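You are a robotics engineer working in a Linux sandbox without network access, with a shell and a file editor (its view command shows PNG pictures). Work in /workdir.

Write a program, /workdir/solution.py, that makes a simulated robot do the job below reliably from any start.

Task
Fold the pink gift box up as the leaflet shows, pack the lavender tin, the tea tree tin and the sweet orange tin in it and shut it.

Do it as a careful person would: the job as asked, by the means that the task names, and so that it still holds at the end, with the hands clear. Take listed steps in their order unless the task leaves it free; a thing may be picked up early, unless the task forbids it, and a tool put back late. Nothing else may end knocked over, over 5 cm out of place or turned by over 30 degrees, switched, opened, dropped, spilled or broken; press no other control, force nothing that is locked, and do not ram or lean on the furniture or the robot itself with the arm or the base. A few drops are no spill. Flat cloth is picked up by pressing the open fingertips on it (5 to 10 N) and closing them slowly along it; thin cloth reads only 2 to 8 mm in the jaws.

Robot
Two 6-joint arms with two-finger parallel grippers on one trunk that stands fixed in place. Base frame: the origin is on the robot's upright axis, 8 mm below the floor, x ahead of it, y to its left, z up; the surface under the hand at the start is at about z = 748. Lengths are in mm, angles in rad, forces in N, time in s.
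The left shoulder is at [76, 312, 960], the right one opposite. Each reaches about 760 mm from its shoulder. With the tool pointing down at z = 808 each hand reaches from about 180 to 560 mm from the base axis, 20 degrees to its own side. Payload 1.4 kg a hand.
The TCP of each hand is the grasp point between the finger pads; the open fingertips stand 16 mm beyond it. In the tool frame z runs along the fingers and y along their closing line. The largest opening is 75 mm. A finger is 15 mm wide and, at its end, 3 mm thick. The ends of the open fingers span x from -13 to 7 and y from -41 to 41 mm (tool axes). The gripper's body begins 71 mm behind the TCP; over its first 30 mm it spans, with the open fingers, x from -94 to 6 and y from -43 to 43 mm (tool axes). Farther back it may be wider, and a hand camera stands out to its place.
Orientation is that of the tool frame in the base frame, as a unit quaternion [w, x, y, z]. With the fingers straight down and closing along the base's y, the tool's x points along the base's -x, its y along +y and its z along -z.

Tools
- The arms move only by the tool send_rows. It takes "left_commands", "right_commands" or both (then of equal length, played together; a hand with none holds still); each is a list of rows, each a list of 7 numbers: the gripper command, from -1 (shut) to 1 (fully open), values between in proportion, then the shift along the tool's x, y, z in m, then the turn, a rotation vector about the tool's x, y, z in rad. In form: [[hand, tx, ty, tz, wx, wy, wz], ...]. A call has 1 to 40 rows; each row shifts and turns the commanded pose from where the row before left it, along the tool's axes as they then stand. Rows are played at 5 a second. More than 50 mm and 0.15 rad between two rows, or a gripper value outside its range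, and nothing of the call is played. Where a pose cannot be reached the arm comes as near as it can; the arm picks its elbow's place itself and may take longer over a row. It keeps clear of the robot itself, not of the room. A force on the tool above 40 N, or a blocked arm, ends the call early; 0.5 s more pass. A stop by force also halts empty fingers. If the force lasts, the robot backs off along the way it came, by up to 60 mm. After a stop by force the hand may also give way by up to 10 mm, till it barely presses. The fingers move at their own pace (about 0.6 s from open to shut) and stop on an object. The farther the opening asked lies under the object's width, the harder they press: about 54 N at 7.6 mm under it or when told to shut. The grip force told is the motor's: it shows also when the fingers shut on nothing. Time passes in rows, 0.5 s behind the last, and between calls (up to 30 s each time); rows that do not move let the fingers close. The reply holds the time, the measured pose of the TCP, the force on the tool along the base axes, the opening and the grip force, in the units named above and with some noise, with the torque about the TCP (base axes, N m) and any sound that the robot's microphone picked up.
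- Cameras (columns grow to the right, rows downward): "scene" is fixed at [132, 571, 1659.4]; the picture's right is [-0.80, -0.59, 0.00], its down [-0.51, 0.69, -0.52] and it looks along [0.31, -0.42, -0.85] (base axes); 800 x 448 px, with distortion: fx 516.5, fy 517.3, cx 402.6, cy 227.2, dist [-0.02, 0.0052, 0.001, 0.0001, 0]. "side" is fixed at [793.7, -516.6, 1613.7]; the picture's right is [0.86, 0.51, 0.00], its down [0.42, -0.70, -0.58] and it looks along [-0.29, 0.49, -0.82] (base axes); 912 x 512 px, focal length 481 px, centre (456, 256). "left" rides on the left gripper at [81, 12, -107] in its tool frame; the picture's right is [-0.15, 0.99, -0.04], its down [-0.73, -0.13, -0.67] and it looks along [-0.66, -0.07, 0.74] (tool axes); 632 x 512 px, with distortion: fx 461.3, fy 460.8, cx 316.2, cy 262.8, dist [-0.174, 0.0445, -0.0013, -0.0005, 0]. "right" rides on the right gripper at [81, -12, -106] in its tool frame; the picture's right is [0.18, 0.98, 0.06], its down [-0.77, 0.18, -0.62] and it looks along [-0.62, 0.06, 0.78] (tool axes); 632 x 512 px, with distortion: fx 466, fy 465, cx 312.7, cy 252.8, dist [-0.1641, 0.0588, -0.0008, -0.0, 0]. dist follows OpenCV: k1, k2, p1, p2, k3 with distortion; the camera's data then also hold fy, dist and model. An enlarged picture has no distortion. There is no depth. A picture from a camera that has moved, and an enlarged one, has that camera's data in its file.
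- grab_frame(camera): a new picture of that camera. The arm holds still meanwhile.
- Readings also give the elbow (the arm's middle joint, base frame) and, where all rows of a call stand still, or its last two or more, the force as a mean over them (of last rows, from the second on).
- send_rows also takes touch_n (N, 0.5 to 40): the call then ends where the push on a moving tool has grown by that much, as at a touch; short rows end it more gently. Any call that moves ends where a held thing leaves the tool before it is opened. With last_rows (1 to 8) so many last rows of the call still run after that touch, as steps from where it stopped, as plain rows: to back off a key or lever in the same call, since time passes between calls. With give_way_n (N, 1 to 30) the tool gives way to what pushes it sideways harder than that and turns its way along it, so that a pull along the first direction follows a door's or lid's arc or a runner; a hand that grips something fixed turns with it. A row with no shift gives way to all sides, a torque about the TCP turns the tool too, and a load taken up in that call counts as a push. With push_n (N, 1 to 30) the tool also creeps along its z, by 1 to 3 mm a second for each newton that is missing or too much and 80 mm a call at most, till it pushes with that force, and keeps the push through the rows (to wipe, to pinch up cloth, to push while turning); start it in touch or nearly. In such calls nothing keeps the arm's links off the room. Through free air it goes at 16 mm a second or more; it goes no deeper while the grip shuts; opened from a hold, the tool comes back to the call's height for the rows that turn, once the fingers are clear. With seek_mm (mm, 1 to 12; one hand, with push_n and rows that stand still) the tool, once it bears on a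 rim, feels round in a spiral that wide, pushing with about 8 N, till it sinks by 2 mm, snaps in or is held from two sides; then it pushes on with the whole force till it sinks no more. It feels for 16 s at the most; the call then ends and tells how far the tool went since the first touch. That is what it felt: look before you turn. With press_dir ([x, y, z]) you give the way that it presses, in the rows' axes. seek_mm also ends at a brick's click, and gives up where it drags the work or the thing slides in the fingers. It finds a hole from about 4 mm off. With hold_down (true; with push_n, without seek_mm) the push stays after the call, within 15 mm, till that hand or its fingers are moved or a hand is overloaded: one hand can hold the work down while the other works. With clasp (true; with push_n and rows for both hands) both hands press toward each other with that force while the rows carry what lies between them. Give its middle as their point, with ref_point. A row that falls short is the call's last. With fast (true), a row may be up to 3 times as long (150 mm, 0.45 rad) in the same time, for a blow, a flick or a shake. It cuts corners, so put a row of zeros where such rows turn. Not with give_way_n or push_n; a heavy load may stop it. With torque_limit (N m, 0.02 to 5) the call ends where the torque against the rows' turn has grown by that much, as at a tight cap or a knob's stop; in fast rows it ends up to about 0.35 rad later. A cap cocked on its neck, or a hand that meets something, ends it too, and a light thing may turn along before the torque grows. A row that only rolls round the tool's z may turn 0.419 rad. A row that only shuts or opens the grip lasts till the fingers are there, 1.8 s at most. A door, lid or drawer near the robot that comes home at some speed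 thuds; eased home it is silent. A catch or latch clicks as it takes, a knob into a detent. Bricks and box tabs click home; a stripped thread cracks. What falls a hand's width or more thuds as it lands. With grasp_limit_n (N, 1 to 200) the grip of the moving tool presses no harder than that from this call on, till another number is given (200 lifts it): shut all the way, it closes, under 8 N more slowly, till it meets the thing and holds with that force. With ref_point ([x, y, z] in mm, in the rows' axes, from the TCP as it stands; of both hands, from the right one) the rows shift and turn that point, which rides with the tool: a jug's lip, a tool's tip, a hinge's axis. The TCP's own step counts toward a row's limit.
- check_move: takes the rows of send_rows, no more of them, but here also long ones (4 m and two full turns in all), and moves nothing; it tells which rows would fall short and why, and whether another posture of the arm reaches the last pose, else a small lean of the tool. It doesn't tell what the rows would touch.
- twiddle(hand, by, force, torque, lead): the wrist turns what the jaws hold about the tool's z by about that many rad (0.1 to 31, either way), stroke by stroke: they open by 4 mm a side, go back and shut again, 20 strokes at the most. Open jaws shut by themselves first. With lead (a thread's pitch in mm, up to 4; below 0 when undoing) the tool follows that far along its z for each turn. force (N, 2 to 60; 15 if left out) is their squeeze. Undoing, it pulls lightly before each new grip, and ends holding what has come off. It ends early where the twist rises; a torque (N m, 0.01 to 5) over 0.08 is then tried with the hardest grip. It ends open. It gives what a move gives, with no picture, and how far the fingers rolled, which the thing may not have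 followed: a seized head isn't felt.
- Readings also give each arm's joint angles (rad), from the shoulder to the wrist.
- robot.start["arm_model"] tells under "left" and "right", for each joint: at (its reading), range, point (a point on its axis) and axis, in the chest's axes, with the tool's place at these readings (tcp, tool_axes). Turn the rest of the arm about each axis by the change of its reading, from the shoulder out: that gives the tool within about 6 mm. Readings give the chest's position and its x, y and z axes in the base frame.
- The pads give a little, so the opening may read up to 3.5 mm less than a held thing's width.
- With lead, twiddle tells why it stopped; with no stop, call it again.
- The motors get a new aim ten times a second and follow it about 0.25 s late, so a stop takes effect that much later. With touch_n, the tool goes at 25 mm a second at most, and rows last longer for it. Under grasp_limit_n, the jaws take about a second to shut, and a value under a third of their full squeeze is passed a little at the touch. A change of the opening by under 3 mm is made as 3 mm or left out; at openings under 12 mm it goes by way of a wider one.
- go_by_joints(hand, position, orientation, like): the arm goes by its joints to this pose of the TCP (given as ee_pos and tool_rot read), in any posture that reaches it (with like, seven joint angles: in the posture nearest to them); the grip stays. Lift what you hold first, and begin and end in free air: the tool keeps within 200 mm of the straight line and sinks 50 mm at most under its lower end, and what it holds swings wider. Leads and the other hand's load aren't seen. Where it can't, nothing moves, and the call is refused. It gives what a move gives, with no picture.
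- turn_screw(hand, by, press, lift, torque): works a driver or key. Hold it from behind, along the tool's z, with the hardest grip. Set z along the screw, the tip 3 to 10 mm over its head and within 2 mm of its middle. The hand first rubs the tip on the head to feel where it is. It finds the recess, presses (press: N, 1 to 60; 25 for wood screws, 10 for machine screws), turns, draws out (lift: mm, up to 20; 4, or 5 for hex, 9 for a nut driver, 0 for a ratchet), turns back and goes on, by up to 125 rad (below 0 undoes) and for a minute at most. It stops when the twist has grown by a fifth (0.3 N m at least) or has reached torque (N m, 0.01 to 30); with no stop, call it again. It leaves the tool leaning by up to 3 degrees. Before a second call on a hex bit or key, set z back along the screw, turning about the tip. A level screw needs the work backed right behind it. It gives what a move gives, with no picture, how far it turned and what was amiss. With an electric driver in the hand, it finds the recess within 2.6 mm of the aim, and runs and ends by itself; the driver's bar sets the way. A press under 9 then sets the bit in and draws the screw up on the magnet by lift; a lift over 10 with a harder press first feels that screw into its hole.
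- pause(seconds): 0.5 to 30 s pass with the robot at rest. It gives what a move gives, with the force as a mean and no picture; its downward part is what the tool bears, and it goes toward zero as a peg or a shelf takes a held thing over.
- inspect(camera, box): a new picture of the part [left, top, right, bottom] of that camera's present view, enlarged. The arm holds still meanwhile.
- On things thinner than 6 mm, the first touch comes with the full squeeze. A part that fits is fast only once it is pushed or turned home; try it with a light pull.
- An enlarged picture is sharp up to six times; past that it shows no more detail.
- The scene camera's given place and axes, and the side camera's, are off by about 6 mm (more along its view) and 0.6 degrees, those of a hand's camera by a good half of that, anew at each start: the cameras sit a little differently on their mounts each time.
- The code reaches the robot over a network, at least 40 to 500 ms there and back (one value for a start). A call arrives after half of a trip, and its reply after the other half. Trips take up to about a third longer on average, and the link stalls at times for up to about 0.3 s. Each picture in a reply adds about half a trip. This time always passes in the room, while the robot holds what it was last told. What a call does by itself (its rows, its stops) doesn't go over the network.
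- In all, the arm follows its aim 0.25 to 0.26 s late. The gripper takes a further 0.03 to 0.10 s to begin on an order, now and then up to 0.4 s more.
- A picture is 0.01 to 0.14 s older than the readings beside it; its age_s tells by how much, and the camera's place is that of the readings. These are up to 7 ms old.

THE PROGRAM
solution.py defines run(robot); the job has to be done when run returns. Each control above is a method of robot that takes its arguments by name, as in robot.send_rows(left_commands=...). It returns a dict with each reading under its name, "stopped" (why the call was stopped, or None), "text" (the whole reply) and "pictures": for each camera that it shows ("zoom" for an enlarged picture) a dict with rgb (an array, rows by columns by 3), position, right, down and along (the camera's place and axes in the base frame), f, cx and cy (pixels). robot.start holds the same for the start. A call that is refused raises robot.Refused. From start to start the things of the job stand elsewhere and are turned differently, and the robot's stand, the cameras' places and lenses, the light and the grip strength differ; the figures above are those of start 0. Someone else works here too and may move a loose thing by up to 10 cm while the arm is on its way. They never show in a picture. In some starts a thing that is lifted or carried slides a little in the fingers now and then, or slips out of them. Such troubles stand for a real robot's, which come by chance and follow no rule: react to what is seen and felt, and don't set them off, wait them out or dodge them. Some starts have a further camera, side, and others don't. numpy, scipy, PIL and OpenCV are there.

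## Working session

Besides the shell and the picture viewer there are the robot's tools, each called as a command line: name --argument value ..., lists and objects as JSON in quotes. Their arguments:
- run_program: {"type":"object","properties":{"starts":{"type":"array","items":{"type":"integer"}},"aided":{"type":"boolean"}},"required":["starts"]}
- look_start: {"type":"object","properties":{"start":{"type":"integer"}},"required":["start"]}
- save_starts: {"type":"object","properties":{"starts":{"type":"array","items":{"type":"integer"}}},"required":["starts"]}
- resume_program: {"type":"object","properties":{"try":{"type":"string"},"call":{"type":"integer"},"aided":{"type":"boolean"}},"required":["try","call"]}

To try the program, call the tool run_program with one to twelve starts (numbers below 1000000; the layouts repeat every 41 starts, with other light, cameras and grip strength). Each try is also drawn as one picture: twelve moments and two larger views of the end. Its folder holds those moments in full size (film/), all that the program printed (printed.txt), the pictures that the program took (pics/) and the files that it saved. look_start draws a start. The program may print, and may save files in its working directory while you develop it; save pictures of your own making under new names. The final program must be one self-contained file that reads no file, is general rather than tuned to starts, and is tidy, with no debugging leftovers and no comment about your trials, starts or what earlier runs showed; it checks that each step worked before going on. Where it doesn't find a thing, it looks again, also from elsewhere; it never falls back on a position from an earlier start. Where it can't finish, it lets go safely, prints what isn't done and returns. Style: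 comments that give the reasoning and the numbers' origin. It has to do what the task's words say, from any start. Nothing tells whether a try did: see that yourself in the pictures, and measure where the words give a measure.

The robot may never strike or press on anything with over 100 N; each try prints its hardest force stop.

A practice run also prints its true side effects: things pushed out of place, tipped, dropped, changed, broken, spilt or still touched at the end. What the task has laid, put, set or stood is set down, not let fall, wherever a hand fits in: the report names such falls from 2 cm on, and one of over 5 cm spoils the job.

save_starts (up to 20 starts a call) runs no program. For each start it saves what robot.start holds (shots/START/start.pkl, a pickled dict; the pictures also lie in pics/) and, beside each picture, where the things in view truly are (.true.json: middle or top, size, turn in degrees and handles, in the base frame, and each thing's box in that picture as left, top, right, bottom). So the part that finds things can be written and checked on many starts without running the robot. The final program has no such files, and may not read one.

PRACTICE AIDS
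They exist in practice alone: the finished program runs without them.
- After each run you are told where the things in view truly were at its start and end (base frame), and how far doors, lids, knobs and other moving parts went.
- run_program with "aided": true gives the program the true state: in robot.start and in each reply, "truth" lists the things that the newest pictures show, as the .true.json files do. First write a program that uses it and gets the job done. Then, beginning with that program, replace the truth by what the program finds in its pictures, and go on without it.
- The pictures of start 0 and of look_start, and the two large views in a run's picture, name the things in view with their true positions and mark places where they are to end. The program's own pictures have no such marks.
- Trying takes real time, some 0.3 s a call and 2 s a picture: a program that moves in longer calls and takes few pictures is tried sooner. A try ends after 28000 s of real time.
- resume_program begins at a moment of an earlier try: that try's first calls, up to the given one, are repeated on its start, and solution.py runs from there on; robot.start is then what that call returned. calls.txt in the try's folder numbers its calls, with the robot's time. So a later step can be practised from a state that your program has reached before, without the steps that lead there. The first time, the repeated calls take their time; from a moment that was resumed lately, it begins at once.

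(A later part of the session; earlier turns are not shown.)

```bash
cd /workdir; cat src/40_arm.py src/50_plan.py
```

```text
< truncated lines 99-289 >
...        while done < count and len(reached) < 33:   # a step may take several of the 40 rows
                parts = [arm.rows(*steps[arm][done]) for arm in steps]
                done += 1
                reached += [done] * max(map(len, parts))
                for own, part in zip(rows.values(), parts):
                    own += part + [part[-1][:1] + [0.0] * 6] * (len(reached) - len(own) - len(part))
            # A row that falls short would shift all later ones, so none may.
            verdict = self.listen(self.robot.check_move(**rows))
            short = re.search(r"would fall short\D*(\d+)", verdict)
            if short:
                for arm, state in before.items():
                    vars(arm).update(state, aim=steps[arm][reached[:int(short[1])][-1] - 1][0])
                raise Failed(verdict)
            reply = self.robot.send_rows(**rows, **options)
            self.take(reply)
            if reply["stopped"] or "out of reach" in reply["text"]:
                for arm in steps:
                    arm.relax()
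                # Card that comes off one finger in the course of a fold ends a call too.
                slip = re.search(r"stopped in row (\d+).*left the tool", reply["text"])
                if not (slip and slips):
                    raise Failed(reply["stopped"] or "an arm fell short")
                done = min(reached[:int(slip[1])][-1], count - 1)
                slips -= 1

    def anchor(self, arm):
        """Rows are relative, so tell the robot outright which pose they are to count from."""
        p, R = arm.chain.forward(arm.q)
        with contextlib.suppress(self.robot.Refused):       # too close to the other arm just now
            reply = self.robot.go_by_joints(hand=arm.hand, position=[float(v) for v in p], orientation=quaternion(R))
            arm.relax()
            self.take(reply)
            arm.adrift = False

    def move(self, arm, goals, forces=None, grips=None, **options):
        self.play({arm: arm.steps(goals, forces, grips)}, **options)

    def travel(self, arm, goals):
        """A move that ends in free air, where any miss tells how the joints droop."""
        self.move(arm, goals, np.zeros(3))
        if np.linalg.norm(arm.pose()[0] - arm.pose(arm.goal)[0]) > 14:
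            raise Failed(f"the {arm.hand} hand has met something")
        arm.droop = arm.droop + 0.3 * np.clip(arm.goal - arm.q, -0.008, 0.008)

    def view(self, camera, box=None):
        """A new picture, or an enlarged part of one, with the arms blanked out."""
        if box is None:
            picture = self.robot.grab_frame(camera=camera)["pictures"][camera]
        else:
            picture = self.robot.inspect(camera=camera, box=box)["pictures"]["zoom"]
        view = View(self.belief, camera, picture, self.arms.get(camera))
        for arm in self.arms.values():
            if arm.hand != camera:
                view.hide(balls(arm.chain, arm.q, arm.opening), RADII)
        return view


# ---------------------------------------------------------------------------
# Choosing how to hold a hand
# ---------------------------------------------------------------------------

# Balls (x, y, z, radius) that cover the arm, fitted to where check_move reports a meeting.
TOOL_BALLS = np.array(
    [[-8, 0, -18, 14], [-12, 0, -45, 20], [-50, 0, -55, 18], [-44, 0, -110, 32], [-44, 0, -143, 28],
     [-44, 0, -169, 35], [86, 0, -112, 24], [45, 0, -114, 10]]
    + [[x, y, -80, 14] for x in (-6, -44, -84) for y in (-32, 32)]
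    + [[x, y, -60, 16] for x in (-8, -80) for y in (-14, 14)], float)
FINGER_BALLS = np.r_[np.zeros((len(TOOL_BALLS) - 4, 3)), [-Y, Y, -Y, Y]] / 2    # shift per mm of opening
HAND_BALLS = np.r_[TOOL_BALLS, [[x, side * y, z, r] for x, y, z, r in ((0, 2, 10, 7), (-14, 6, -25, 14))
                                for side in (-1, 1)]]
HAND_SHIFTS = np.r_[FINGER_BALLS, FINGER_BALLS[-4:]]
WRIST_BALLS = np.array([[-70, 0, -3, 48], [-45, 0, -41, 28], [0, 0, -72, 51]], float)
FOREARM_BALLS = np.array([[0, 0, 0, 54], [-52, 0, 25, 56], [-55, 0, 85, 44], [-58, 0, 140, 38],
                          [-60, 0, 195, 40]], float)
RADII = np.r_[np.r_[TOOL_BALLS, WRIST_BALLS, FOREARM_BALLS][:, 3], 50]       # the last: upper arm
SHELF_FRONT, SHELF_LOW, SHELF_HIGH = 162, 777, 858      # the robot's own base plate


def balls(chain, q, opening):
    """Middles of the balls at joint angles q."""
    p, R = chain.forward(q)
    links = chain.links(q)
    fore, wrist = (about(2, q[..., 0]) @ about(1, q[..., 1:last].sum(-1)) for last in (3, 4))
    return np.concatenate([p[..., None, :] + (TOOL_BALLS[:, :3] + opening * FINGER_BALLS) @ R.swapaxes(-1, -2),
                           links[..., 3:, :] + WRIST_BALLS[:, :3] @ wrist.swapaxes(-1, -2),
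                           links[..., 1:2, :] + FOREARM_BALLS[:, :3] @ fore.swapaxes(-1, -2),
                           0.3 * links[..., :1, :] + 0.7 * links[..., 1:2, :]], axis=-2)


def arm_gap(first, second):
    """Least distance between two arms' balls."""
    square = ((first ** 2).sum(-1)[..., None] + (second ** 2).sum(-1)[..., None, :]
              - 2 * first @ second.swapaxes(-1, -2))
    return (np.sqrt(np.maximum(square, 0)) - RADII[:, None] - RADII).min((-1, -2))


def body_gap(chain, centres):
    """Least distance of an arm's balls from the base plate and the trunk, and of its hand's from its shoulder."""
    height = np.maximum(np.maximum(centres[..., 2] - SHELF_HIGH, SHELF_LOW - centres[..., 2]), 0)
    shelf = np.hypot(np.maximum(centres[..., 0] - SHELF_FRONT, 0), height) - RADII
    trunk = np.linalg.norm(centres[..., :2], axis=-1) - RADII
    shoulder = np.linalg.norm((centres - chain.base)[..., :2], axis=-1) - RADII - 85
    return np.minimum(np.minimum(shelf, trunk).min(-1), shoulder[..., :len(TOOL_BALLS)].min(-1))


def hand_gap(points, tips, axes, opening=0.0):
    """Least distance from the points to the hand, for each pose of its fingertip."""
    local = (points - tips[..., None, :]).astype(np.float32) @ axes.astype(np.float32)
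    x, y, back = local[..., 0], np.abs(local[..., 1]), -local[..., 2]
    thickness = np.clip(0.415 * back - 3.5, 3.1 + 0.175 * back, 24)
    finger = np.max([-back, back - 90, x - 7, -0.83 * (x + 7 + 0.68 * back),
                     opening / 2 - y - 50 * (opening == 0), 0.95 * (y - opening / 2 - thickness)], axis=0)
    body = np.max([72 - back, back - 215, x - 7, -94 - x, y - 43], axis=0)
    camera = np.sqrt((x - 86) ** 2 + y ** 2 + (back - 128) ** 2) - 26
    return np.minimum(np.minimum(finger, body), camera).min(-1)


def standing(axes):
    """From the shut fingertips' lowest corner to their middle."""
    return (axes @ (np.clip(5 * axes[..., 2, :], -1, 1) * [7, 3.1, 0])[..., None])[..., 0]


def leeway(arm, tips, axes, forces=np.zeros(3), opening=0.0, tray=True, bearing=0.0):
    """Room (mm) that poses leave to the robot's limits, the table and its clutter; and their balls.

    The robot checks the commanded pose, which a pressing arm lags well behind, so both count.
    """
    chain, belief, opening = arm.chain, arm.belief, np.asarray(opening, float)[..., None, None]
    q, room = arm.joints(tips, axes)
    command = arm.loaded(q, forces, bearing)
    room = np.minimum(room, np.minimum(command - chain.low + [0, 0, 0.1, 0, 0, 0], chain.high - command).min(-1))
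    centres = balls(chain, np.stack([q, command], axis=-2), opening[..., None])
    above = (centres[..., 0, 3:, 2] - RADII[3:]).min(-1) - belief.table()
    rooms = [250 * room - 8, body_gap(chain, centres).min(-1) - 6, 1.5 * above - 6]
    rooms += [100 * np.linalg.norm(q - posture, axis=-1) - 3 for posture in arm.shunned]
    if belief.clutter:
        hand = tips[..., None, :] + (HAND_BALLS[:, :3] + opening * HAND_SHIFTS) @ axes.swapaxes(-1, -2)
        rooms.append((belief.clutter.gap(hand, tray) - HAND_BALLS[:, 3]).min(-1))
    return np.min(rooms, axis=0), centres


def orientations(directions, rolls, spread):
    """Tool axes spread evenly over the ways of pointing down, to a lean whose cosine is 1 - spread."""
    number = np.arange(directions)[:, None]
    tilt, heading = np.arccos(1 - spread * number / directions), number * np.pi * (3 - 5 ** 0.5)
    roll = np.arange(rolls) * 2 * np.pi / rolls
    return (about(2, heading) @ about(1, np.pi - tilt) @ about(2, roll + heading)).reshape(-1, 3, 3)


# A finger that is pressed down while it leans far onto its back digs into the card.
ORIENTATIONS = np.array([axes for axes in orientations(70, 12, 0.58) if abs(axes[2, 1]) < 0.6])
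HOVER = 115.0           # fingertips travel this high over the table


def free_height(belief):
    return max(belief.table() + HOVER, belief.card()[:, 2].max() + 30)


def hover(arm, tip, axes):
    """A place in free air over the tip: above all the card, or else as near to that as the arm reaches."""
    card, inward = arm.belief.card(), unit((arm.chain.base - tip) * [1, 1, 0])
    lowest = max(arm.belief.table() + HOVER, tip[2] + 20)
    highest = max(free_height(arm.belief), lowest)
    shifts, heights = grid((0, 15, -15, 30, -30, 45, 60, 80), np.unique(np.linspace(lowest, highest, 4))).T[:2]
    places = tip + np.outer(shifts, inward) + np.outer(heights - tip[2], Z)
    room = np.minimum(leeway(arm, places, axes)[0], hand_gap(card, places, axes, arm.grip))
    return places[np.argmax(np.minimum(room, 25) - 0.1 * np.abs(shifts) + 0.2 * heights)]


def swing_gap(rig, arm, first, last):
    """Least room on a swing from one set of joint angles to another."""
    q = np.linspace(first, last, 14)
    p, axes = rig.belief.tool_pose(arm.hand, q)
    tips, centres, other = p + axes @ TIP, balls(arm.chain, q, arm.grip), rig.other(arm)
    others = balls(other.chain, np.array([other.goal, other.command]), other.grip)
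    return min(arm_gap(centres[:, None], others).min(), body_gap(arm.chain, centres).min(),
               hand_gap(rig.belief.card(), tips, axes, arm.grip).min(),
               tips[:, 2].min() - rig.belief.table() - 70)


def swing_to(rig, arm, goal):
    """Take a hand from free air to these joint angles, by a detour where the way is tight."""
    middle = (arm.goal + goal) / 2
    routes = [[goal], [middle - [0, 0.25, 0, 0, 0, 0], goal], [(middle + arm.rest()) / 2, goal],
              [arm.rest(), goal]]
    gaps = [min(swing_gap(rig, arm, a, b) for a, b in zip([arm.goal] + route, route)) for route in routes]
    for stop in routes[np.argmax(np.minimum(gaps, 25) - np.arange(len(routes)))]:
        rig.travel(arm, arm.swing(stop))


def rise(rig, arm):
    """Lift a hand straight off the work and on into free air."""
    tip, axes = arm.pose(arm.goal)
    top = hover(arm, tip, axes)
    if top[2] > tip[2] + 21:
        halfway = tip + (top - tip) * [0.25, 0.25, 0.5]
        rig.travel(arm, arm.line([(halfway, axes), (top, axes)]))


def come_over(rig, arm, tip, axes, opening=0.0):
    rise(rig, arm)
    arm.grip = opening
    swing_to(rig, arm, arm.joints(hover(arm, tip, axes), axes)[0])


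def sink(rig, arm, tip, axes):
    """Lower a hand that hovers over the tip, slowing down at the end."""
    top = arm.pose(arm.goal)[0]
    way = [tip + (top - tip) * [0.25, 0.25, 0.5], tip + 5 * Z, tip]
    rig.travel(arm, arm.line([(place, axes) for place in way]))


def park(rig, arm):
    rise(rig, arm)
    if np.abs(arm.goal - arm.rest()).max() > 0.1:
        swing_to(rig, arm, arm.rest())


def shut(rig, arm, force):
    """Close the fingers, which is slow under a limit, until they press on something."""
    for _ in range(6):
        rig.move(arm, [arm.goal], None, 0.0, grasp_limit_n=force)
        if arm.opening < EMPTY:
            raise Failed(f"the {arm.hand} fingers have closed on nothing")
        if arm.squeeze > 0.4 * force:
            return


def land(rig, arm, tip, axes):
    """Set the fingers down in this pose, where they must find something to stand on."""
    goals = arm.line([(tip, axes)], 3.5)
    rig.move(arm, np.r_[goals, goals[-1:]], np.r_[np.zeros((len(goals), 3)), [-2.5 * Z]])
    softness = arm.chain.tip_jacobian(arm.goal)[:, 2] @ arm.give(arm.goal, Z, 0.0)    # mm per N in free air
    for force in (5, 7.5):
        height = arm.pose()[0][2]
        rig.move(arm, [arm.goal], -force * Z)
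        if height - arm.pose()[0][2] < 0.25 * 2.5 * softness and abs(height - tip[2]) < 9:
            arm.goal = arm.q + arm.slack()
            rig.belief.touched(arm.hand, arm.goal, tip[2] - rig.belief.table())
            return
    raise Failed(f"the {arm.hand} hand did not come down on the card")


class Holds:
    """The best few hundred ways for an arm to press on one of these spots, clear of the card.

    Each duty is a shift from the spot and a force there, which the hand has to manage as it is turned.
    """

    def __init__(self, arm, spots, prices, card, duties):
        tips = spots[:, None] + standing(ORIENTATIONS)
        reach = arm.joints(tips, ORIENTATIONS)[1]
        spot, turn = np.nonzero(reach >= min(0.08, reach.max()))
        tips, axes = tips[spot, turn], ORIENTATIONS[turn]
        rooms, centres = zip(*(leeway(arm, tips + shift, axes, force) for shift, force in duties))
        room, centres = np.min(rooms, axis=0), np.stack(centres, axis=1)
        card = card[card[:, 2] > arm.belief.table() + 25][::2]
        if len(card):
            room = np.minimum(room, 2 * hand_gap(card, tips, axes) - 10)
        price = prices[spot] + 12 * (1 + axes[:, 2, 2])     # an upright hand presses more truly
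        order = np.argsort(price - worth(room))
        good = max(np.sum(room > 5), 50)
        keep = order[:good:1 + good // 400]
        self.spot, self.axes, self.room, self.price, self.centres = (
            part[keep] for part in (spot, axes, room, price, centres.astype(np.float32)))

    def best(self, others):
        """Score, spot number and axes of the hold that best keeps off the other arm's balls."""
        room = self.room
        for other in others.astype(np.float32):
            room = np.minimum(room, arm_gap(self.centres, other).min((1, 2)) - 12)
        score = worth(room) - self.price
        return score.max(), self.spot[score.argmax()], self.axes[score.argmax()]


def worth(room):
    """Room counts fully up to 15 mm and hardly beyond 40; a lack of it counts tenfold."""
    return np.interp(room, [-1000, 0, 15, 40], [-10000, 0, 15, 22])


def hold(rig, arm, spot, axes, force):
    """Press the box onto the table with the shut fingers."""
    come_over(rig, arm, rig.belief.on_panel("floor", spot), axes)
    glance(rig, arm)
    tip = rig.belief.on_panel("floor", spot) + standing(axes)
    sink(rig, arm, tip + 12 * Z, axes)
    land(rig, arm, tip, axes)
    rig.move(arm, [arm.goal] * 3, np.outer([0.5, 0.75, 1], -force * Z))
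    rig.belief.nudged(2.0)


def let_go(rig, arm):
    """Take the push off a hand, so that it does not spring, and lift it."""
    rig.move(arm, [arm.goal] * 3, np.outer([0.6, 0.25, 0], arm.force))
    rise(rig, arm)
```

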